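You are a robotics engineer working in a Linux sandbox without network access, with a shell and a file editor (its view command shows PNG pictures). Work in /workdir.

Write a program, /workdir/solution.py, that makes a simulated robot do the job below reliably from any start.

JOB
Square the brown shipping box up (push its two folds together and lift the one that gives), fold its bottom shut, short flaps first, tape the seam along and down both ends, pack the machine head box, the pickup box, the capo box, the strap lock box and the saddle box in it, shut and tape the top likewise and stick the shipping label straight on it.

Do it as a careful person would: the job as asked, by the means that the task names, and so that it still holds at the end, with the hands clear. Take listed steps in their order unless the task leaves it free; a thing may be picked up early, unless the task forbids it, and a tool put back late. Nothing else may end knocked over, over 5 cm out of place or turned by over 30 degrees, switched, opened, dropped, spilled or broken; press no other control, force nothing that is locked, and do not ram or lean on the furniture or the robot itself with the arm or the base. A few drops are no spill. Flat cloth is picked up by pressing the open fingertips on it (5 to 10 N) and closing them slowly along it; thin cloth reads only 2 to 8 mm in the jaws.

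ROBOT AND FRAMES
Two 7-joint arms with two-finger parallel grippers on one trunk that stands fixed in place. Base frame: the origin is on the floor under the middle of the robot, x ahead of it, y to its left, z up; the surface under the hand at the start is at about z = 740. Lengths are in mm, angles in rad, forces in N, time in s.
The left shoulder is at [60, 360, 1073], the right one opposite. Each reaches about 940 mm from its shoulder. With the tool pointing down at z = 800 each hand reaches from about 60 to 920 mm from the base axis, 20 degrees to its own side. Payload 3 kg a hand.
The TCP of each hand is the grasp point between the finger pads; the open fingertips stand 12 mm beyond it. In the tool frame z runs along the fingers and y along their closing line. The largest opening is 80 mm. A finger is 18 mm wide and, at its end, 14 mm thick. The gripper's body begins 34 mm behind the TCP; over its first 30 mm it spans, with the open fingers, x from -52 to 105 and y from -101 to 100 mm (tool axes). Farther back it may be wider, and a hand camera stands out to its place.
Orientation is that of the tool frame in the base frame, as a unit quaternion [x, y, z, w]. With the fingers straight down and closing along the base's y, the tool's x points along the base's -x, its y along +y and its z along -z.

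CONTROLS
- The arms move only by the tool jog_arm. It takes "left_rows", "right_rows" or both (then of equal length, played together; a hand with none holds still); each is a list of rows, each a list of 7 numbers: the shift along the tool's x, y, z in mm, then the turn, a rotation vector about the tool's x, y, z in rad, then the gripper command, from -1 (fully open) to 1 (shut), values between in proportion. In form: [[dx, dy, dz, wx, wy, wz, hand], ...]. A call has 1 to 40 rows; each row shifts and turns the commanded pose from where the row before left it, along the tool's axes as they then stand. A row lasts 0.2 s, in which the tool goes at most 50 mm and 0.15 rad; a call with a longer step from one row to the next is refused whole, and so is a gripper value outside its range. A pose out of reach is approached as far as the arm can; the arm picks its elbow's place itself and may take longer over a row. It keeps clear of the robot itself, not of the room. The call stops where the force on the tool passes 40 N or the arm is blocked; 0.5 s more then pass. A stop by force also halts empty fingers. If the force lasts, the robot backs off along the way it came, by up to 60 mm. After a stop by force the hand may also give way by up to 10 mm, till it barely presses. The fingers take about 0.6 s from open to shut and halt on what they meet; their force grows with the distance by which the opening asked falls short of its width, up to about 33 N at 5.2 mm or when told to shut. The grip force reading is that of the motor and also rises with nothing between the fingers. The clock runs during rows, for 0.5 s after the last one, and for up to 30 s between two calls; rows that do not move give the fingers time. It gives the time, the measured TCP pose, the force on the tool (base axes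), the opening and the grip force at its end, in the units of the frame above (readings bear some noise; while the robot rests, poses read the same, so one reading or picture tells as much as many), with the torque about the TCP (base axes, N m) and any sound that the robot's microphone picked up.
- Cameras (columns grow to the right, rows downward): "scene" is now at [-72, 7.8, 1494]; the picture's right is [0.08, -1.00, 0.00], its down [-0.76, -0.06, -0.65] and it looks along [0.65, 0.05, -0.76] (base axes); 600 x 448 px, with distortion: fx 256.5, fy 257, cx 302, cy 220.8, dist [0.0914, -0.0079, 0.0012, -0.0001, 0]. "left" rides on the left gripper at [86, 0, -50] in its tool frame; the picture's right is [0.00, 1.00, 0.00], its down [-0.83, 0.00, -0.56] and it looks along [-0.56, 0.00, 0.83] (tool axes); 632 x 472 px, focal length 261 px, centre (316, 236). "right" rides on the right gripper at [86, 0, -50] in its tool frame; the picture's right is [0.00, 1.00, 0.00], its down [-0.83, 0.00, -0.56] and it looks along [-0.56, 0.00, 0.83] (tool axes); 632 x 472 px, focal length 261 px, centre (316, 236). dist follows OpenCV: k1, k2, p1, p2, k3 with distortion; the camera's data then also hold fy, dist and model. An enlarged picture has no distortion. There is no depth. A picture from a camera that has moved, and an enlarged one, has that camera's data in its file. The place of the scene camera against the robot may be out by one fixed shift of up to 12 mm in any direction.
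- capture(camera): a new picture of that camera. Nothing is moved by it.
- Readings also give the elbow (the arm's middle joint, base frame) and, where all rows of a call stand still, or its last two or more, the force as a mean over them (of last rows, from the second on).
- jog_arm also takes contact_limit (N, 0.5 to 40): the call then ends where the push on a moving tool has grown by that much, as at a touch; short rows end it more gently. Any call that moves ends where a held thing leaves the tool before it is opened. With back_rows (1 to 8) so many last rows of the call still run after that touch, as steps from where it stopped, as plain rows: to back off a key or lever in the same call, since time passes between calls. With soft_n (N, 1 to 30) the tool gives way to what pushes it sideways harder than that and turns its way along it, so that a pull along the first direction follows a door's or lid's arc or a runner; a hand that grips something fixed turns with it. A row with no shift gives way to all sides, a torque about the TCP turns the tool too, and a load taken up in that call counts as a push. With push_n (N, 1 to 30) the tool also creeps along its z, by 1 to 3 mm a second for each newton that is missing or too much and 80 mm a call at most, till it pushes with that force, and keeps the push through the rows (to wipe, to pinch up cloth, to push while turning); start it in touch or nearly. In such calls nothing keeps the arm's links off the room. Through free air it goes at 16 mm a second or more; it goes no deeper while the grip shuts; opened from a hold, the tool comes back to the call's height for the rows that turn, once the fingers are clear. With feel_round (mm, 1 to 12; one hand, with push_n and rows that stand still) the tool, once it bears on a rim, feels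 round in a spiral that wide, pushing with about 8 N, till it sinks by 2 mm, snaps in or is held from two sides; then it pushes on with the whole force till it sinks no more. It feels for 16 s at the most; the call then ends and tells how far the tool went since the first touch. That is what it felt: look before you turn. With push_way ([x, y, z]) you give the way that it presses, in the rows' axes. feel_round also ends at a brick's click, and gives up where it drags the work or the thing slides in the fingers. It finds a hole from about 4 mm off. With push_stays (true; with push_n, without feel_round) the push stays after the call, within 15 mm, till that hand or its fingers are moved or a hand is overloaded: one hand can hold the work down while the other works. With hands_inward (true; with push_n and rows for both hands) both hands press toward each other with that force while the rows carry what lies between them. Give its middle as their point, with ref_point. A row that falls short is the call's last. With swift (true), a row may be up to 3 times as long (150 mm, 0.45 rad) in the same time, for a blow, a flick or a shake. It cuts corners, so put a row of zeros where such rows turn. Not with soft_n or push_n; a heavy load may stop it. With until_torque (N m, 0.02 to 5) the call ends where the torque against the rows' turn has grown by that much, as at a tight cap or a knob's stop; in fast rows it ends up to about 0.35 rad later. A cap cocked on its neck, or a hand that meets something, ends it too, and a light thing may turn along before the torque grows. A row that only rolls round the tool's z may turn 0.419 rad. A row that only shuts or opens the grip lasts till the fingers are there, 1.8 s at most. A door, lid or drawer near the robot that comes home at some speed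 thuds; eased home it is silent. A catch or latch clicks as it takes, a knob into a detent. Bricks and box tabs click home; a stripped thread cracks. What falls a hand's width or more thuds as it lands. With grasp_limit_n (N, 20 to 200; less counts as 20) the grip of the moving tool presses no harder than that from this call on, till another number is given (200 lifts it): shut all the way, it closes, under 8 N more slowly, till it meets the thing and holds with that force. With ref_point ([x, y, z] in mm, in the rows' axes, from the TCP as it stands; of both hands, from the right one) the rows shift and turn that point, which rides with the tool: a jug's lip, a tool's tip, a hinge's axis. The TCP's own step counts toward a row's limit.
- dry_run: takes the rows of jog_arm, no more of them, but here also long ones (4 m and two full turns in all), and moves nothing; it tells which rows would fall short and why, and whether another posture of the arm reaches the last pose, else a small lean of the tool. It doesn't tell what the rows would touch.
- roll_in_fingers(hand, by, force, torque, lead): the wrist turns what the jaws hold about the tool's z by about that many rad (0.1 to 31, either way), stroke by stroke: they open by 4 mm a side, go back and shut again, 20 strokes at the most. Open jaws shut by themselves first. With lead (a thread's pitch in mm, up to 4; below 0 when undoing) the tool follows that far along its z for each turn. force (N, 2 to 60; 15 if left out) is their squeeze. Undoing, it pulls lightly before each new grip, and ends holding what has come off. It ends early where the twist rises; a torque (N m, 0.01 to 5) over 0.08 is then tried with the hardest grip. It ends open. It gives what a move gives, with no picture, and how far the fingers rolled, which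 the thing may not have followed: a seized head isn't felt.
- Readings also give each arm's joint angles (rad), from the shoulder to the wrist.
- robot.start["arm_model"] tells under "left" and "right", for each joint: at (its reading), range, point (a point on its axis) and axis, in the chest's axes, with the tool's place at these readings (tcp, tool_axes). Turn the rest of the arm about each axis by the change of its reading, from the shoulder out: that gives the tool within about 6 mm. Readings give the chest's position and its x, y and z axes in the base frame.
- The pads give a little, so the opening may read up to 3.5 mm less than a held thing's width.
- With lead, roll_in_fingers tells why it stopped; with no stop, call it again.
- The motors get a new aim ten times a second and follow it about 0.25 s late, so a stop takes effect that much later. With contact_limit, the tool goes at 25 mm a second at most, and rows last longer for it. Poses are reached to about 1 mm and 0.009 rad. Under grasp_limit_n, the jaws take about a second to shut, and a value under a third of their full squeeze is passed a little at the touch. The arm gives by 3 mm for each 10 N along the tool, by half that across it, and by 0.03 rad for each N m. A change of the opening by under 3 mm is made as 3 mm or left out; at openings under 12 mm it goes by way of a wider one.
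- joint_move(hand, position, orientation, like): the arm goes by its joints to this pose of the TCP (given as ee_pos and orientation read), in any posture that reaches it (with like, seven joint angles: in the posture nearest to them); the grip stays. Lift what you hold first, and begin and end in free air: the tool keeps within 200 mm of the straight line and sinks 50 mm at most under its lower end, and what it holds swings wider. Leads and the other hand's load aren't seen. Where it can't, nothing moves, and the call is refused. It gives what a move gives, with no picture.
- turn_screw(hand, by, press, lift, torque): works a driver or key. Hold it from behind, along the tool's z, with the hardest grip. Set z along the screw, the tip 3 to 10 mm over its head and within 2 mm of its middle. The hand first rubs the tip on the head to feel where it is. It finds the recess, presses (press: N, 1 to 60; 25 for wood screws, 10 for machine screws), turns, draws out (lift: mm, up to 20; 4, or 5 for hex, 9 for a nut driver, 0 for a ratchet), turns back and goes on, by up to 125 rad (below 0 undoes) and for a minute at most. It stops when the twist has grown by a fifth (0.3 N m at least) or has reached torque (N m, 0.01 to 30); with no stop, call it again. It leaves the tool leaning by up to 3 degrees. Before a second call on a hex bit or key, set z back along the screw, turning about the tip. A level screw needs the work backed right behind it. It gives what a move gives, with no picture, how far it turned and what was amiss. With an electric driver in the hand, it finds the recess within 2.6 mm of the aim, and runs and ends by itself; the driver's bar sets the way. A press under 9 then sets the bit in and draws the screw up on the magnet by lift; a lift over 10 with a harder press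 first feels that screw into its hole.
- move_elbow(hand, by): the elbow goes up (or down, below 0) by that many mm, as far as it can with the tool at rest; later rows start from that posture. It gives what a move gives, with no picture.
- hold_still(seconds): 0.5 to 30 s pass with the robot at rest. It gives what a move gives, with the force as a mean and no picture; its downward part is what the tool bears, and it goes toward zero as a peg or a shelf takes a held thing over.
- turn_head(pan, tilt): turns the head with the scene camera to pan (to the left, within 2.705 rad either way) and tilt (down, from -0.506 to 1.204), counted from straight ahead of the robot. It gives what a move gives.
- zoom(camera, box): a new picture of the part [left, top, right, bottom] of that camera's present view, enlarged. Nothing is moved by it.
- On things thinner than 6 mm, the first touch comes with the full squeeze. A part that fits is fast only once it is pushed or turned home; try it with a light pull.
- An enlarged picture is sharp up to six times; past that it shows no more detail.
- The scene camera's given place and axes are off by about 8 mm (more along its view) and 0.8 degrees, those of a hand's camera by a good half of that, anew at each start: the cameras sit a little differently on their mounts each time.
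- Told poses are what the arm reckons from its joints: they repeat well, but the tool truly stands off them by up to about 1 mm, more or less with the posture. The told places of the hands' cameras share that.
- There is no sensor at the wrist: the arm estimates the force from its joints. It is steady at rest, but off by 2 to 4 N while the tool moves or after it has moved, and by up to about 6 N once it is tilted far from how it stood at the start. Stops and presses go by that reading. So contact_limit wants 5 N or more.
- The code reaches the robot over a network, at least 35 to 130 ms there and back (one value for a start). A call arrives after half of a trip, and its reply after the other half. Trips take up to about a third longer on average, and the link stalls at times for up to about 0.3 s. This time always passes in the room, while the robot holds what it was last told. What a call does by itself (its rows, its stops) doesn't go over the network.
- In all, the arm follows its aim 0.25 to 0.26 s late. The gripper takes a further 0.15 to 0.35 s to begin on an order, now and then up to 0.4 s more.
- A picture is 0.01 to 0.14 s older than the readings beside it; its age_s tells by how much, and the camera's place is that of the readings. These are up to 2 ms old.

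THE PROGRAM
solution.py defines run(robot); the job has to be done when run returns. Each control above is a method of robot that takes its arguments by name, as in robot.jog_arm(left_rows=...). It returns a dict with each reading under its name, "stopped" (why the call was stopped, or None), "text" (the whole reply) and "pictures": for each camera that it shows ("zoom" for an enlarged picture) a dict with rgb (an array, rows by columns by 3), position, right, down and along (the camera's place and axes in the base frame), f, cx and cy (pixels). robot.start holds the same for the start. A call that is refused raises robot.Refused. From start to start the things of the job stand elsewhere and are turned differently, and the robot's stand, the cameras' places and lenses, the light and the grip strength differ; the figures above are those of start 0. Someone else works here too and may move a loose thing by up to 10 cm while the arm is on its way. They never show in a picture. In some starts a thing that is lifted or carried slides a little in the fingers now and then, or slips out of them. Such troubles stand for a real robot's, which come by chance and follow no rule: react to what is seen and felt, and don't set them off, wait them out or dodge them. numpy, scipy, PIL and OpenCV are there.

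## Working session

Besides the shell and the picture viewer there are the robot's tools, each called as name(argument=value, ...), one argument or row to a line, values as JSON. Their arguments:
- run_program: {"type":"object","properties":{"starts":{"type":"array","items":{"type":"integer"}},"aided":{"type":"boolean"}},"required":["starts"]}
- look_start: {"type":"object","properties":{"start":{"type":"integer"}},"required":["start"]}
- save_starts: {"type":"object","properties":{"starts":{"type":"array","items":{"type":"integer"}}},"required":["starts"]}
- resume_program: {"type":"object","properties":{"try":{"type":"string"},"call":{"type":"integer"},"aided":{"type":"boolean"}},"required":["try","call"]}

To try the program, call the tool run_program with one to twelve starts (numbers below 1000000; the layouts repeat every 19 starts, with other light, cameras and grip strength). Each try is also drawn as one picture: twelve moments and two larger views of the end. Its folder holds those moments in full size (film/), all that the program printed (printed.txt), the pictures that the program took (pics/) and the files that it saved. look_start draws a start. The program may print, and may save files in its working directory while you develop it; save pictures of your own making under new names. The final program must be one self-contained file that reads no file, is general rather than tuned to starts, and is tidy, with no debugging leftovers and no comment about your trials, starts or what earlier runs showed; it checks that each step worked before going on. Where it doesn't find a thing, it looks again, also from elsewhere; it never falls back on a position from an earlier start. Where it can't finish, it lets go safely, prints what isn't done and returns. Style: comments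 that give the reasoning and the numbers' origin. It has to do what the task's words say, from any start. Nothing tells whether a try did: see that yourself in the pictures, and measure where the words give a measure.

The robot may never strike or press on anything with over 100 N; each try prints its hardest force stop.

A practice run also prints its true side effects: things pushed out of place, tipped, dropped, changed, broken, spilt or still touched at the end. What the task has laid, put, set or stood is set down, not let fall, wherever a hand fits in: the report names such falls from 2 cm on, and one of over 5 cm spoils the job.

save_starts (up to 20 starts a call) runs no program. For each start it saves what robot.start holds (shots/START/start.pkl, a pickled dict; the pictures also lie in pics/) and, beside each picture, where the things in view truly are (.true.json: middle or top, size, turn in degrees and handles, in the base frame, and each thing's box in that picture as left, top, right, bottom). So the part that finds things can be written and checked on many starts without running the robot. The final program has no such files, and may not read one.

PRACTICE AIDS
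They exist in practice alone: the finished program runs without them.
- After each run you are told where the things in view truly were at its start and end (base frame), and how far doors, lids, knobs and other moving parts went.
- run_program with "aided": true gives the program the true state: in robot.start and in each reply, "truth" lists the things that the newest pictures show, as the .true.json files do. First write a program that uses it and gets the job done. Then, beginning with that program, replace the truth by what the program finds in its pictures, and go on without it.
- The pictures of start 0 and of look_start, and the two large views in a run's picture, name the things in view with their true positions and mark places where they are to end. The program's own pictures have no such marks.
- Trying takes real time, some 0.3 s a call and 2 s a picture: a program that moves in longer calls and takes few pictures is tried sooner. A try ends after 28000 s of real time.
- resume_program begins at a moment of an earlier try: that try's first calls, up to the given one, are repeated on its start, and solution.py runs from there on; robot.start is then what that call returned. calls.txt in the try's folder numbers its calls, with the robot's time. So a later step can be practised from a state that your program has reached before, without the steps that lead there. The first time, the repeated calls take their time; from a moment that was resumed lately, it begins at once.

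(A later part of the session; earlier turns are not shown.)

```bash
cd /workdir; ls -la . src dev; wc -l src/*.py dev/*.py
```

```text
.:
total 84
drwxr-xr-x 10 agent agent  4096 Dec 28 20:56 .
drwxr-xr-x 22 root  root   4096 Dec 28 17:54 ..
drwxr-xr-x  2 agent agent  4096 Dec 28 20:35 __pycache__
drwxr-xr-x  2 agent agent  4096 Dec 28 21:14 dev
-rwxr-xr-x  1 agent agent   109 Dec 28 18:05 mk.sh
drwxr-xr-x  3 agent agent  4096 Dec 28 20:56 old
drwxr-xr-x  2 agent agent  4096 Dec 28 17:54 pics
drwxr-xr-x 51 agent agent  4096 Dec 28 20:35 runs
drwxr-xr-x 21 agent agent  4096 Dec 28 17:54 shots
-rw-r--r--  1 agent agent 32402 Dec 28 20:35 solution.py
drwxr-xr-x  2 agent agent  4096 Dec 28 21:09 src
drwxr-xr-x  3 agent agent  4096 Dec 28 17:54 start0

dev:
total 184
drwxr-xr-x  2 agent agent 4096 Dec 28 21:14 .
drwxr-xr-x 10 agent agent 4096 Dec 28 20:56 ..
-rw-r--r--  1 agent agent 6057 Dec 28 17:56 base.py
-rw-r--r--  1 agent agent 1674 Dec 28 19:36 common.py
-rw-r--r--  1 agent agent 6353 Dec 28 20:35 dbg.py
-rw-r--r--  1 agent agent  998 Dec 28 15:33 e1.py
-rw-r--r--  1 agent agent 2721 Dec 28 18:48 e10.py
-rw-r--r--  1 agent agent 2559 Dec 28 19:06 e11.py
-rw-r--r--  1 agent agent 1444 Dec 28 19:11 e12.py
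-rw-r--r--  1 agent agent 1890 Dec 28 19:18 e13.py
-rw-r--r--  1 agent agent  517 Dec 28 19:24 e14.py
-rw-r--r--  1 agent agent 1987 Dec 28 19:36 e15.py
-rw-r--r--  1 agent agent  734 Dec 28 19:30 e16.py
-rw-r--r--  1 agent agent 1528 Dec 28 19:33 e17.py
-rw-r--r--  1 agent agent 1387 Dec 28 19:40 e18.py
-rw-r--r--  1 agent agent 2190 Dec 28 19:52 e19.py
-rw-r--r--  1 agent agent 1277 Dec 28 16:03 e2.py
-rw-r--r--  1 agent agent 2367 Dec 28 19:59 e20.py
-rw-r--r--  1 agent agent 2079 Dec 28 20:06 e21.py
-rw-r--r--  1 agent agent 1198 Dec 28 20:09 e22.py
-rw-r--r--  1 agent agent 1381 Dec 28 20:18 e23.py
-rw-r--r--  1 agent agent 1427 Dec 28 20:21 e24.py
-rw-r--r--  1 agent agent 2259 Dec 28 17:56 e3.py
-rw-r--r--  1 agent agent 2587 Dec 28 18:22 e4.py
-rw-r--r--  1 agent agent 2260 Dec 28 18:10 e5.py
-rw-r--r--  1 agent agent 2010 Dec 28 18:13 e6.py
-rw-r--r--  1 agent agent 1393 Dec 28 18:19 e7.py
-rw-r--r--  1 agent agent 1721 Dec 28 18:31 e8.py
-rw-r--r--  1 agent agent 1909 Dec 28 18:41 e9.py
-rw-r--r--  1 agent agent 4250 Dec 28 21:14 fake.py
-rw-r--r--  1 agent agent 2108 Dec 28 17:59 kin.py
-rwxr-xr-x  1 agent agent  229 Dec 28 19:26 last.sh
-rw-r--r--  1 agent agent 1738 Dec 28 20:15 layouts.py
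-rw-r--r--  1 agent agent  704 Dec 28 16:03 mont.py
-rw-r--r--  1 agent agent  483 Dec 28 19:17 off.py
-rw-r--r--  1 agent agent 1386 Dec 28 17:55 ortho.py
-rw-r--r--  1 agent agent  276 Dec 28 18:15 pics.py
-rw-r--r--  1 agent agent 1289 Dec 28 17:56 sq.py
-rw-r--r--  1 agent agent 1488 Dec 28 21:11 study.py
-rw-r--r--  1 agent agent 1152 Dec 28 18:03 t1.py
-rw-r--r--  1 agent agent 5055 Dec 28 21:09 world.py
-rw-r--r--  1 agent agent 1998 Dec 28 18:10 x_sq.py

src:
total 80
drwxr-xr-x  2 agent agent  4096 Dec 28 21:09 .
drwxr-xr-x 10 agent agent  4096 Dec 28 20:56 ..
-rw-r--r--  1 agent agent  4114 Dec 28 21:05 a_geom.py
-rw-r--r--  1 agent agent 15209 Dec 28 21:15 b_arm.py
-rw-r--r--  1 agent agent  8205 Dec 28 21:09 c_rig.py
-rw-r--r--  1 agent agent  3845 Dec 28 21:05 d_things.py
-rw-r--r--  1 agent agent   172 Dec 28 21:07 e_sight.py
-rw-r--r--  1 agent agent 15596 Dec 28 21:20 f_moves.py
-rw-r--r--  1 agent agent 12134 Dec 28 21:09 g_job.py
   141 src/a_geom.py
   286 src/b_arm.py
   159 src/c_rig.py
    73 src/d_things.py
     7 src/e_sight.py
   305 src/f_moves.py
   279 src/g_job.py
   105 dev/base.py
    27 dev/common.py
   107 dev/dbg.py
    16 dev/e1.py
    37 dev/e10.py
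    37 dev/e11.py
    25 dev/e12.py
    27 dev/e13.py
     7 dev/e14.py
    28 dev/e15.py
    14 dev/e16.py
    21 dev/e17.py
    18 dev/e18.py
    33 dev/e19.py
    17 dev/e2.py
    30 dev/e20.py
    27 dev/e21.py
    18 dev/e22.py
    22 dev/e23.py
    20 dev/e24.py
    38 dev/e3.py
    45 dev/e4.py
    30 dev/e5.py
    33 dev/e6.py
    20 dev/e7.py
    19 dev/e8.py
    26 dev/e9.py
    62 dev/fake.py
    37 dev/kin.py
    23 dev/layouts.py
    14 dev/mont.py
     8 dev/off.py
    21 dev/ortho.py
     6 dev/pics.py
    23 dev/sq.py
    25 dev/study.py
    18 dev/t1.py
    55 dev/world.py
    33 dev/x_sq.py
  2422 total
```

```bash
cd /workdir; cat src/a_geom.py src/b_arm.py
```

```text
"""Erect a shipping carton, tape it, pack five small boxes in it, close it and label it.

Lengths are in mm and angles in degrees, except joint angles and the robot's rows (rad).
A pose is a pair (position, rotation matrix) in the base frame.
"""
import math

import cv2
import numpy as np
from scipy.optimize import least_squares
from scipy.spatial.transform import Rotation

X, Y, Z = np.eye(3)
HANDS = ("left", "right")
ORIGIN = (np.zeros(3), np.eye(3))
TABLE = 740.0   # the bench's top, as the task gives it


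class Failed(Exception):
    """A step did not work out; the text says what was seen or felt."""


# ---------------------------------------------------------------- geometry

def unit(v):
    v = np.asarray(v, float)
    return v / np.linalg.norm(v)


def sin(deg):
    return math.sin(math.radians(deg))


def cos(deg):
    return math.cos(math.radians(deg))


def wrap(deg, period=360.0):
    return (deg + period / 2) % period - period / 2


def heading(v):
    return math.degrees(math.atan2(v[1], v[0]))


def slope(deg):
    """The direction that rises by deg from x."""
    return np.array([cos(deg), 0.0, sin(deg)])


def rot(axis, deg):
    return Rotation.from_rotvec(unit(axis) * math.radians(deg)).as_matrix()


def frame(z, x):
    """The rotation whose z axis is z and whose x axis comes nearest to x."""
    z = unit(z)
    x = unit(np.asarray(x, float) - z * np.dot(x, z))
    return np.column_stack([x, np.cross(z, x), z])


def turn_between(R0, R1):
    """The turn from R0 to R1 as a rotation vector in R0's axes (rad)."""
    return Rotation.from_matrix(R0.T @ R1).as_rotvec()


def compose(a, b):
    return a[0] + a[1] @ b[0], a[1] @ b[1]


def inverse(a):
    return -a[1].T @ a[0], a[1].T


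def place(pose, points):
    """Points given in a pose's frame, in the base frame."""
    return np.asarray(points, float) @ pose[1].T + pose[0]


def local(pose, points):
    return (np.asarray(points, float) - pose[0]) @ pose[1]


def spot(point, yaw=0.0):
    """An upright pose."""
    return np.asarray(point, float), rot(Z, yaw)


def within(base, phases):
    """A plan given in the frame base, in the base frame. A plan is a list of phases {hand: poses}."""
    return [{hand: [compose(base, pose) for pose in poses] for hand, poses in phase.items()} for phase in phases]


def chain(phases):
    """A plan as one path for each hand of its first phase; a hand waits through phases without it."""
    paths = {hand: [] for hand in phases[0]}
    for phase in phases:
        for hand, poses in paths.items():
            poses += phase.get(hand) or poses[-1:] * len(next(iter(phase.values())))
    return paths


def apart(a, b):
    """How far two poses are from each other, in mm and in degrees."""
    return np.linalg.norm(a[0] - b[0]), math.degrees(np.linalg.norm(turn_between(a[1], b[1])))


def shifted(pose, by):
    return pose[0] + by, pose[1]


def tool_at(point, R, feature):
    """The tool pose that brings a point of the hand (tool axes) to a point of the room."""
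    return np.asarray(point, float) - R @ np.asarray(feature, float), R


def between(a, b, share):
    turn = Rotation.from_rotvec(turn_between(a[1], b[1]) * share).as_matrix()
    return a[0] + (b[0] - a[0]) * share, a[1] @ turn


def densify(paths, step, turn):
    """Cuts the legs of equally long paths into pieces of at most step mm and turn rad.

    Returns the poses after each piece, and for each the index of the waypoint it leads to.
    """
    out, legs = {hand: [] for hand in paths}, []
    for k in range(1, len(next(iter(paths.values())))):
        n = max(max(np.linalg.norm(p[k][0] - p[k - 1][0]) / step,
                    np.linalg.norm(turn_between(p[k - 1][1], p[k][1])) / turn) for p in paths.values())
        n = max(1, math.ceil(n - 1e-6))
        legs += [k] * n
        for hand, p in paths.items():
            out[hand] += [between(p[k - 1], p[k], (i + 1) / n) for i in range(n)]
    return out, legs


def steps(a, b, size):
    """Values from a to b, both included, at most size apart."""
    return np.linspace(a, b, max(1, math.ceil(abs(b - a) / size)) + 1)


# ---------------------------------------------------------------- the arms' model and posture planning

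# The hand in tool axes. The fingertips are 12 beyond the TCP and 18 wide; the body is a bar of
# 38 x 200; a block sits on its -x side, and the camera on a stalk on its +x side.
TIP, FINGER_HALF_WIDTH, FINGER_THICK = 12.0, 9.0, 14.0
HAND_BALLS = ([(0, y, z, 25) for y in (-80, -48, -16, 16, 48, 80) for z in (-57, -86)]
              + [(-36, 0, -56, 22), (-36, 0, -76, 22), (93, 0, -64, 21), (58, 0, -79, 12)])
JOINT_MARGIN = 0.12   # rad; nearer to a limit the controller leaves the least-motion rule
ARM_GAP = 15.0        # what the arms are to keep from the room and from each other


class Arm:
    """Kinematics of one arm for many postures at once, and its shape as a set of balls."""

    def __init__(self, model, chest):
        self.at = np.array(model["at"])
        self.low, self.high = np.array(model["range"]).T
        self.points = np.array(model["point"]) + chest
        self.axes = np.array([unit(a) for a in model["axis"]])
        self.tool = (np.array(model["tcp"]) + chest,
                     Rotation.from_matrix(np.array(model["tool_axes"]).T).as_matrix())
        self.cross = np.array([np.cross(np.eye(3), a) for a in self.axes])
        shoulder, upper, elbow, wrist = self.points[[0, 2, 3, 4]]
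        fore = self.axes[4] * np.sign(self.axes[4] @ (wrist - elbow))
        links = [(0, shoulder - 150 * Z, 75), (0, shoulder - 270 * Z, 90),
                 (1, shoulder + 0.45 * (upper - shoulder), 65), (2, shoulder + 0.8 * (upper - shoulder), 65),
                 (3, wrist - 300 * fore, 65), (4, wrist - 215 * fore, 62), (5, wrist, 56),
                 (5, place(self.tool, [0, 0, -232]), 52), (5, place(self.tool, [0, 0, -185]), 50),
                 (6, place(self.tool, [0, 0, -135]), 47)]
        for side in (-1, 1):   # the joints' drums, and the forearm's bridge, taken on both sides
            links += [(1, shoulder + 70 * side * self.axes[1], 66), (2, elbow + 55 * side * self.axes[3], 60),
                      (4, wrist - 125 * fore + 60 * side * self.axes[5], 48),
                      (4, wrist + 62 * side * self.axes[5], 58), (6, place(self.tool, [0, 68 * side, -130]), 26)]
        self.links = sorted(links, key=lambda ball: ball[0])
        self.opening = 80.0
        self.load = []   # balls (x, y, z, radius in tool axes) round what the hand holds

    def frames(self, Q):
        """Each link's motion from the model's posture, as turns (n, 7, 3, 3) and shifts (n, 7, 3)."""
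        angle = (Q - self.at)[..., None, None]
        own = np.eye(3) + np.sin(angle) * self.cross + (1 - np.cos(angle)) * (self.cross @ self.cross)
        own_shift = self.points - np.einsum("njab,jb->nja", own, self.points)
        turns, shifts = own.copy(), own_shift.copy()
        for j in range(1, 7):
            turns[:, j] = turns[:, j - 1] @ own[:, j]
            shifts[:, j] = shifts[:, j - 1] + np.einsum("nab,nb->na", turns[:, j - 1], own_shift[:, j])
        return turns, shifts

    def pose(self, q):
        turns, shifts = self.frames(np.asarray(q)[None])
        return compose((shifts[0, 6], turns[0, 6]), self.tool)

    def step_to(self, Q, pose, damping=1e-5):
        """One least-motion step of the postures Q towards a pose; also how far off they were."""
        turns, shifts = self.frames(Q)
        p, R = turns[:, 6] @ self.tool[0] + shifts[:, 6], turns[:, 6] @ self.tool[1]
        axes = np.einsum("njab,jb->nja", turns, self.axes)
        points = np.einsum("njab,jb->nja", turns, self.points) + shifts
        Jt = np.concatenate([np.cross(axes, p[:, None] - points) / 1000, axes], axis=2)
        error = np.hstack([(pose[0] - p) / 1000, Rotation.from_matrix(pose[1] @ R.transpose(0, 2, 1)).as_rotvec()])
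        dq = (Jt @ np.linalg.solve(Jt.transpose(0, 2, 1) @ Jt + damping * np.eye(6), error[..., None]))[..., 0]
        dq *= np.minimum(1, 0.5 / (np.abs(dq).max(axis=1, keepdims=True) + 1e-9))
        return Q + dq, np.linalg.norm(error, axis=1)

    def postures(self, pose, near, rng):
        """A spread of postures that reach a pose: random ones drawn to it, then their neighbours."""
        Q = np.vstack([near, near + rng.normal(0, 0.5, (30, 7)), rng.uniform(self.low, self.high, (220, 7))])
        for rounds in (35, 12):
            for _ in range(rounds):
                Q, off = self.step_to(np.clip(Q, self.low + JOINT_MARGIN, self.high - JOINT_MARGIN), pose, 1e-3)
            Q = Q[off < 2e-3]
            Q = Q[~np.tril(np.abs(Q[:, None] - Q).max(axis=2) < 0.1, -1).any(axis=1)]
            if rounds == 12 or not len(Q):
                return Q
            Q = np.vstack([Q] + [Q + rng.normal(0, 0.35, Q.shape) for _ in range(4)])

    def follow(self, Q, poses):
        """The postures (n, t, 7) in which the controller would take the tool through the poses.

        Also gives each one's reserve: under 0 it meets a joint's limit or a singular posture.
        """
        track, reserve = [], np.full(len(Q), 9.0)
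        for pose in poses:
            before = Q
            for _ in range(3):
                Q, off = self.step_to(Q, pose)
            margin = np.minimum(Q - self.low, self.high - Q).min(axis=1)
            reserve = np.minimum.reduce([reserve, margin / JOINT_MARGIN - 1, (2e-3 - off) * 2e3,
                                         (0.42 - np.abs(Q - before).max(axis=1)) * 8, (Q[:, 3] - 0.6) * 4])
            track.append(Q)
        return np.stack(track, axis=1), reserve

    def balls(self, Q):
        """Centres (n, k, 3), radii and link numbers of the balls; 7 is the hand, 8 its fingers and load."""
        fingers = [(0, side * (self.opening / 2 + out), z, radius)
                   for side in (-1, 1) for out, z, radius in ((7, 2, 11), (12, -20, 14))]
        rows = (self.links + [(7, place(self.tool, b[:3]), b[3]) for b in HAND_BALLS]
                + [(8, place(self.tool, b[:3]), b[3]) for b in fingers + self.load])
        link = np.array([row[0] for row in rows])
        turns, shifts = self.frames(Q)
        own = np.minimum(link, 6)
        centres = np.einsum("nkab,kb->nka", turns[:, own], np.array([row[1] for row in rows])) + shifts[:, own]
        return centres, np.array([row[2] for row in rows], float), link


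def ball_gap(a, ra, b, rb):
    """The least gap between two sets of balls, for each of n moments."""
    square = ((a * a).sum(-1)[:, :, None] + (b * b).sum(-1)[:, None] - 2 * a @ b.transpose(0, 2, 1))
    return (np.sqrt(np.maximum(square, 0)) - ra[:, None] - rb).min(axis=(1, 2))


class Solid:
    """A part of a thing: a block, or with round=True a cylinder about its z. Sizes are halves."""

    def __init__(self, centre, half, colour=None, turn=np.eye(3), round=False):
        self.pose, self.half = (np.asarray(centre, float), turn), np.asarray(half, float)
        self.colour, self.round = colour, round

    def gaps(self, points):
        out = np.abs(local(self.pose, points))
        if self.round:
            out = np.stack([np.hypot(out[..., 0], out[..., 1]), out[..., 2]], axis=-1) - self.half[1:]
        else:
            out = out - self.half
        return np.linalg.norm(np.maximum(out, 0), axis=-1) + np.minimum(out.max(-1), 0)


class Room:
    """What the arms must keep clear of: the bench's top, the wall at the left, and the things."""

    def __init__(self):
        self.wall = (np.array([0.0, 520.0, 0.0]), -Y)   # a point and the normal; cautious until it is seen
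        self.things = {}                               # name: (pose, solids)

    def gaps(self, centres, radii, skip=()):
        gap = (centres - self.wall[0]) @ self.wall[1]
        if "bench" not in skip:
            gap = np.minimum(gap, centres[..., 2] - TABLE)
        for name, (pose, solids) in self.things.items():
            if name not in skip:
                points = local(pose, centres)
                gap = np.minimum.reduce([gap] + [solid.gaps(points) for solid in solids])
        return gap - radii


class Planner:
    """Picks postures for tool paths, and finds free ways from one posture to another."""

    def __init__(self, start, room):
        chest = np.array(start["chest position"])
        self.arms = {hand: Arm(start["arm_model"][hand], chest) for hand in HANDS}
        self.room = room
        self.rng = np.random.default_rng(0)

    def clearance(self, hand, Q, touch=None):
        """How far the postures Q keep from the room and from the arm's own base and upper arm.

        With touch (names of things) the hand is at work on them, along a path that the step
        itself lays out: wrist and hand are not held off those things, nor the fingers off the bench.
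        """
        centres, radii, link = self.arms[hand].balls(Q)

        def from_room(links, skip=()):
            mine = np.isin(link, links)
            return self.room.gaps(centres[:, mine], radii[mine], skip).min(axis=1)

        def from_own(links, others):
            mine, theirs = np.isin(link, links), np.isin(link, others)
            return ball_gap(centres[:, mine], radii[mine], centres[:, theirs], radii[theirs])

        # The hand's balls are generous by a few mm and its place is known exactly: at work it may come nearer.
        nearer, skip = (0, []) if touch is None else (ARM_GAP, list(touch))
        return np.minimum.reduce([
            from_room([2, 3, 4]), from_room([5, 6], skip), from_room([7], skip) + nearer,
            from_room([8], skip if touch is None else skip + ["bench"]) + nearer,
            from_own([5, 6, 7, 8], [0, 1]), from_own([7, 8], [2, 3])])

    def mutual(self, left, right, at_work=False):
        """The gap between the two arms; at work the hands may come nearer, as to the room."""
        (a, ra, la), (b, rb, lb) = self.arms["left"].balls(left), self.arms["right"].balls(right)
        if at_work:
            ra, rb = ra - ARM_GAP / 2 * (la >= 7), rb - ARM_GAP / 2 * (lb >= 7)
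        return ball_gap(a, ra, b, rb)

    def guard(self, hand, now, poses):
        """Refuses a move that would take the arm's links into the wall or the bench.

        At a joint's limit the controller swings the elbow in a way that cannot be foreseen.
        """
        arm = self.arms[hand]
        track = np.vstack([now, arm.follow(now[None], poses)[0][0]])
        margins = np.minimum(track - arm.low, arm.high - track).min(axis=1)
        if margins.min() < min(0.02, margins[0] - 0.01):
            raise Failed(f"the {hand} arm would meet a joint's limit")
        centres, radii, link = arm.balls(track)
        links = (link >= 2) & (link < 7)
        gaps = self.room.gaps(centres[:, links], radii[links], self.room.things).min(axis=1)
        if gaps.min() < min(0, gaps[0] - 2):
            raise Failed(f"the {hand} arm would touch the wall or the bench")

    def tracks(self, hand, poses, now, touch, stay=False):
        """The usable ways to play the poses as (worth, track), best first; with stay, from now alone."""
        arm = self.arms[hand]
        Q = now[None] if stay else arm.postures(poses[0], now, self.rng)
        if not len(Q):
            return []
        tracks, reserve = arm.follow(Q, poses)
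        found = []
        for track, spare in zip(tracks, reserve):
            if spare > -0.5:
                spare = min(spare, self.clearance(hand, track, touch).min() / ARM_GAP - 1, 1.5)
                found.append((spare - 0.08 * np.abs(track[0] - now).sum(), spare, track))
        return sorted((f for f in found if f[1] > -0.5), key=lambda f: -f[0])

    def choose(self, phases, now, touch, stay=(), shared=None):
        """Postures for a plan: (reserve, {hand: track}), or (-9, None).

        With shared, the other arm is going to make way after that many phases.
        """
        paths = chain(phases)
        dense, legs = densify({hand: [p[0]] + p for hand, p in paths.items()}, 30, 0.12)
        count = int(np.searchsorted(legs, len(next(iter(chain(phases[:shared]).values()))), "right"))
        most = 60 if len(paths) - len(stay) < 2 else 12
        options = {hand: self.tracks(hand, dense[hand], now[hand], touch, hand in stay)[:most] if hand in paths
                   else [(9, 9, np.tile(now[hand], (count, 1)))] for hand in HANDS}
        best = (-99, -9, None)
        for worth_l, spare_l, left in options["left"]:
            for worth_r, spare_r, right in options["right"]:
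                if min(worth_l, worth_r) > best[0]:
                    spare = min(spare_l, spare_r, self.mutual(left[:count], right[:count], True).min() / ARM_GAP - 1)
                    worth = spare + min(worth_l - spare_l, worth_r - spare_r)
                    if spare > -0.5 and worth > best[0]:
                        best = (worth, spare, {"left": left, "right": right})
        return best[1:]

    def way(self, hand, now, goal, direct=True):
        """Joint waypoints from the present posture to the goal, clear of everything, or None."""
        arm, other = self.arms[hand], now["left" if hand == "right" else "right"]

        def gaps(Q):
            pair = (Q, other[None]) if hand == "left" else (other[None], Q)
            return np.minimum(self.clearance(hand, Q), self.mutual(*pair))

        ends = np.array([now[hand], goal])
        end_gaps = gaps(ends) - 3

        def free(a, b):
            # Near its ends the way may be as tight as they are; elsewhere it keeps a wide berth.
            Q = np.linspace(a, b, 2 + int(np.abs(b - a).sum() / 0.06))
            need = (end_gaps + 40 * np.abs(Q[:, None] - ends).max(axis=2)).min(axis=1)
            return bool(np.all(gaps(Q) >= np.minimum(need, 2 * ARM_GAP)))

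        if direct and free(*ends):
            return [goal]
        trees = [([ends[0]], [-1]), ([ends[1]], [-1])]
        for k in range(2500):   # two trees of free postures grow until they see each other
            (nodes, parents), (far_nodes, far_parents) = trees[k % 2], trees[1 - k % 2]
            aim = ends[0] + (ends[1] - ends[0]) * self.rng.random() + self.rng.normal(0, 0.4 + k / 1500, 7)
            aim = np.clip(aim, arm.low + JOINT_MARGIN, arm.high - JOINT_MARGIN)
            i = int(np.argmin(np.linalg.norm(np.array(nodes) - aim, axis=1)))
            new = nodes[i] + (aim - nodes[i]) * min(1, 0.8 / np.linalg.norm(aim - nodes[i]))
            if not free(nodes[i], new):
                continue
            nodes.append(new)
            parents.append(i)
            j = int(np.argmin(np.linalg.norm(np.array(far_nodes) - new, axis=1)))
            if free(new, far_nodes[j]):
                halves = [self.branch(nodes, parents, len(nodes) - 1), self.branch(far_nodes, far_parents, j)]
                chain = halves[k % 2][::-1] + halves[1 - k % 2]
                short, i = [], 0
                while i < len(chain) - 1:
                    i = next(j for j in range(len(chain) - 1 - (i == 0), i, -1)
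                             if j == i + 1 or free(chain[i], chain[j]))
                    short.append(chain[i])
                return short
        return None

    @staticmethod
    def branch(nodes, parents, i):
        chain = []
        while i >= 0:
            chain.append(nodes[i])
            i = parents[i]
        return chain
```

```bash
cd /workdir; cat src/c_rig.py src/d_things.py src/e_sight.py
```

```text
# ---------------------------------------------------------------- driving the robot

ROW_STEP, ROW_TURN = 45.0, 0.14   # a little under the limits of a row
PARKED = {"left": np.array([0.1, -1.1, 0.0, 2.65, 0.0, 1.55, 0.1]),
          "right": np.array([-0.5, -1.1, 0.0, 2.65, 0.0, 1.55, -0.5])}


class Rig:
    """Moves the hands along poses in the base frame and keeps the latest readings."""

    def __init__(self, robot):
        self.robot, self.reply = robot, robot.start
        self.room = Room()
        self.planner = Planner(robot.start, self.room)
        # Rows count from the commanded pose, which under load is not the measured one.
        self.aim = {hand: self.pose(hand) for hand in HANDS}
        self.jaws = {hand: self.opening(hand) for hand in HANDS}

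    def pose(self, hand):
        return (np.array(self.reply[hand + "_ee_pos"], float),
                Rotation.from_quat(self.reply[hand + "_orientation"]).as_matrix())

    def force(self, hand):
        return np.array(self.reply[hand + "_contact_force"], float)

    def opening(self, hand):
        return float(self.reply[hand + "_grip_width"])

    def joints(self):
        return {hand: np.array(self.reply[hand + "_joint angles"], float) for hand in HANDS}

    def play(self, rows, **options):
        """Plays rows {hand: rows}, 40 to a call; returns why it stopped, or None."""
        for i in range(0, len(next(iter(rows.values()))), 40):
            self.reply = self.robot.jog_arm(**{hand + "_rows": r[i:i + 40] for hand, r in rows.items()}, **options)
            if self.reply["stopped"]:
                break
        return self.reply["stopped"]

    def move(self, paths, step=ROW_STEP, turn=ROW_TURN, jaws=None, may_stop=False, **options):
        """Takes the hands through waypoints {hand: poses}, opened to jaws {hand: mm}."""
        self.jaws.update(jaws or {})
        dense, _ = densify({hand: [self.aim[hand]] + p for hand, p in paths.items()}, step, turn)
        rows = {}
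        for hand, poses in dense.items():
            self.planner.guard(hand, self.joints()[hand], poses)
            grip = float(np.clip(1 - self.jaws[hand] / 40, -1, 1))
            rows[hand] = [[*map(float, a[1].T @ (b[0] - a[0])), *map(float, turn_between(a[1], b[1])), grip]
                          for a, b in zip([self.aim[hand]] + poses, poses)]
        stopped = self.play(rows, **options)
        for hand, poses in dense.items():
            off = np.linalg.norm(poses[-1][0] - self.pose(hand)[0])
            askew = np.linalg.norm(turn_between(poses[-1][1], self.pose(hand)[1]))
            if not stopped and (off > 20 or askew > 0.15):   # more than the arm gives under 40 N
                stopped = f"the {hand} hand fell short by {off:.0f} mm and {askew:.2f} rad"
        for hand, poses in dense.items():
            self.aim[hand] = self.pose(hand) if stopped else poses[-1]
            self.planner.arms[hand].opening = self.opening(hand)
        if stopped and not may_stop:
            raise Failed(stopped)
        return stopped

    def grip(self, jaws, **options):
        """Sets the openings {hand: mm} with the tools at rest, and waits for the fingers."""
        self.move({hand: [self.aim[hand]] * 3 for hand in jaws}, jaws=jaws, may_stop=True, **options)

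    def take(self, widths, squeeze=200):
        """Shuts the hands on things {hand: width}; tells whether each holds something that wide."""
        self.grip({hand: 0 for hand in widths}, grasp_limit_n=squeeze)
        return all(self.holds(hand, width) for hand, width in widths.items())

    def holds(self, hand, width):
        # The pads give by up to 3.5 mm; empty jaws read nothing.
        return max(width - 5, 0.6) < self.opening(hand) < width + 4

    def press(self, hand, way, force, most):
        """Edges a hand along a way until it pushes with that force; returns how far it went.

        The force is estimated from the joints and is only steady at rest, with an offset that depends
        on the last move. So it is read between steps, against its value after the first of them.
        """
        start, gone, idle = self.aim[hand], 1.5, None
        while gone <= most:
            self.move({hand: [shifted(start, gone * way)] * 2})
            idle = self.force(hand) if idle is None else idle
            missing = force - (idle - self.force(hand)) @ way
            if missing < 0.1 * force:
                return gone
            gone += float(np.clip(0.35 * missing, 1.5, 3.0))   # the arm gives by 0.3 mm or more for each N
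        raise Failed(f"the {hand} hand met nothing to press on")

    def leg(self, hand, q, pose=None, splits=2):
        """One joint move to the posture q; a move that the robot refuses is tried in halves."""
        p, R = pose or self.planner.arms[hand].pose(q)
        try:
            self.reply = self.robot.joint_move(hand=hand, position=p.tolist(), like=q.tolist(),
                                               orientation=Rotation.from_matrix(R).as_quat().tolist())
        except self.robot.Refused:
            return (splits > 0 and self.leg(hand, (self.joints()[hand] + q) / 2, None, splits - 1)
                    and self.leg(hand, q, pose, splits - 1))
        self.aim[hand] = self.pose(hand) if self.reply["stopped"] else (p, R)
        if self.reply["stopped"]:
            raise Failed(self.reply["stopped"])
        return True

    def swing(self, hand, goal, pose):
        """Goes by the joints, through free air, into the posture goal, which reaches pose."""
        for attempt in range(5):
            way = self.planner.way(hand, self.joints(), goal, direct=attempt == 0)
            if way is None:
                break
            chain = [self.joints()[hand]]
            for q in way:   # short legs, so that the robot's own way is the one that was checked
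                chain += list(np.linspace(chain[-1], q, 2 + int(np.abs(q - chain[-1])[:6].max() / 1.0))[1:])
            if all(self.leg(hand, q, pose if q is chain[-1] else None) for q in chain[1:]):
                return
        raise Failed(f"no free way for the {hand} arm")

    def park(self, hand):
        """Folds an idle arm back over its own base, out of the other's way and the head camera's."""
        if np.abs(self.joints()[hand] - PARKED[hand]).max() > 0.25:
            self.swing(hand, PARKED[hand], self.planner.arms[hand].pose(PARKED[hand]))

    def select(self, plans, jaws, **terms):
        """Of the plans {key: phases}, the first that has room to spare, else the roomiest, with its tracks."""
        best = (-9, None, None)
        for key, phases in plans.items():
            for hand in HANDS:
                self.planner.arms[hand].opening = jaws.get(hand, self.opening(hand))
            spare, tracks = self.planner.choose(phases, self.joints(), **terms)
            if spare > best[0]:
                best = (spare, key, tracks)
            if spare > 0.2:
                break
        for hand in HANDS:
            self.planner.arms[hand].opening = self.opening(hand)
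        return best[1:]

    def ready(self, plans, jaws, touch=(), stay=(), shared=None):
        """Brings the hands to the start of the best plan, in postures that serve for all the rest of it.

        Hands in stay keep their posture; jaws are the openings that the plans begin with. Returns the key.
        """
        key, tracks = self.select(plans, jaws, touch=touch, stay=stay, shared=shared)
        if tracks is None:
            raise Failed("no posture of the arms serves for the move")
        first, now = plans[key][0], self.joints()
        hands = [hand for hand in HANDS if hand in first and hand not in stay]
        if (self.planner.mutual(tracks["left"][:1], now["right"][None])
                < self.planner.mutual(now["left"][None], tracks["right"][:1])):
            hands.reverse()   # the arm whose goal is not in the other's way goes first
        for hand in hands:
            self.swing(hand, tracks[hand][0], first[hand][0])
        change = {hand: width for hand, width in jaws.items()
                  if hand in hands and abs(width - self.jaws[hand]) > 1}
        if change:
            self.grip(change)
        return key


# ---------------------------------------------------------------- the things and their measures

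# The carton, measured in close pictures. Its creases lie on the inner faces. Its frame stands on the
# bench under its middle, x along the seam. The short flaps' creases are one board lower than the long ones'.
BOARD, FLAP, WALL = 3.6, 86.0, 101.0
HALF_LONG, HALF_SHORT = 115.0, 86.0
BOTTOM_RIM = FLAP + WALL   # height of the long flaps' creases while it stands bottom up, on its top flaps
TOP_RIM = BOARD + WALL     # and once it stands on its shut bottom
SHUT = (90, 90)            # fold angles of the short and the long flaps
CARTON, TAPE_GUN, SHIPPING_LABEL = "carton", "tape gun", "label"

# The small boxes in the order of the task: length, width, height and colour.
GOODS = {"machine head box": (110, 50, 38, "green"), "pickup box": (96, 48, 36, "blue"),
         "capo box": (90, 40, 28, "red"), "strap lock box": (70, 42, 30, "yellow"),
         "saddle box": (80, 44, 25, "purple")}

# The tape gun lies on its side. Its frame: the middle of the roller, x from the handle to the nose, z up.
ROLLER, GUN_HALF = 12.0, 29.0
BLADE = np.array([-10.5, 25.5, 0.0])
GUN = [Solid((-105.5, 59, 0), (54, 54, GUN_HALF), "orange", round=True),
       Solid((-229.5, 33, 0), (65, 11, 14), "red"),
       Solid((0, 0, 0), (ROLLER, ROLLER, GUN_HALF), "black", round=True),
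       Solid((-85, 30, -22), (85, 35, 7))]

# The label lies on its feeder. Its frame: its middle, x from the end that juts out to the other one.
# It bends at every quarter of its length; the first bend is at the feeder's edge.
LABEL_HALF, STRIP, FEEDER_HEIGHT = np.array([57.0, 46.0]), 28.5, 75.0
LABEL = [Solid((0, 0, 0), (*LABEL_HALF, 0.2), "white"),
         Solid((26, 0, -FEEDER_HEIGHT / 2), (55, 55, FEEDER_HEIGHT / 2 - 0.5), "black")]


def goods_solids(name):
    length, width, height, colour = GOODS[name]
    return [Solid((0, 0, height / 2), (length / 2, width / 2, height / 2), colour)]


def carton_solids(shear=90.0, upper=(0, 0), lower=(0, 0)):
    """The carton's twelve boards about its middle, z along its walls.

    shear is the angle between its walls; upper and lower are the fold angles of the short and the
    long flaps at those ends.
    """
    across = rot(Z, shear) @ X
    solids = []
    for along, half, to_wall, high, kind in ((across, HALF_SHORT, HALF_LONG * X, WALL / 2 - BOARD, 0),
                                             (X, HALF_LONG, HALF_SHORT * across, WALL / 2, 1)):
        for side in (-1, 1):
            out = np.cross(Z, along) * side * (1 if kind else -1)
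            middle = side * to_wall
            solids.append(Solid(middle + BOARD / 2 * out, (half, BOARD / 2, high), "brown", frame(Z, along)))
            for end, angle in ((1, upper[kind]), (-1, lower[kind])):
                way = end * cos(angle) * Z - sin(angle) * out
                face = cos(angle) * out + end * sin(angle) * Z
                solids.append(Solid(middle + end * high * Z + FLAP / 2 * way + BOARD / 2 * face,
                                    (half - 3.3 * (1 - kind), BOARD / 2, FLAP / 2), "brown", frame(way, along)))
    return solids


def moved(solids, pose):
    return [Solid(place(pose, s.pose[0]), s.half, s.colour, pose[1] @ s.pose[1], s.round) for s in solids]


def lying_carton(shear, far=(0, 0)):
    """The carton on a long wall. The frame is under the left fold's middle, x towards the right fold."""
    middle = np.array([HALF_LONG + HALF_SHORT * cos(shear), 0, BOARD + HALF_SHORT * sin(shear)])
    return moved(carton_solids(shear, lower=far), (middle, rot(X, 90)))


def standing_carton(rim, shear=90.0, upper=(0, 0)):
    """The carton on one end: on its open top flaps, or on its shut bottom."""
    return moved(carton_solids(shear, upper, (0, 0) if rim == BOTTOM_RIM else SHUT), spot((rim - WALL / 2) * Z))


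# ---------------------------------------------------------------- seeing

class Sight:
    def __init__(self, rig):
        self.rig, self.things = rig, rig.room.things
```

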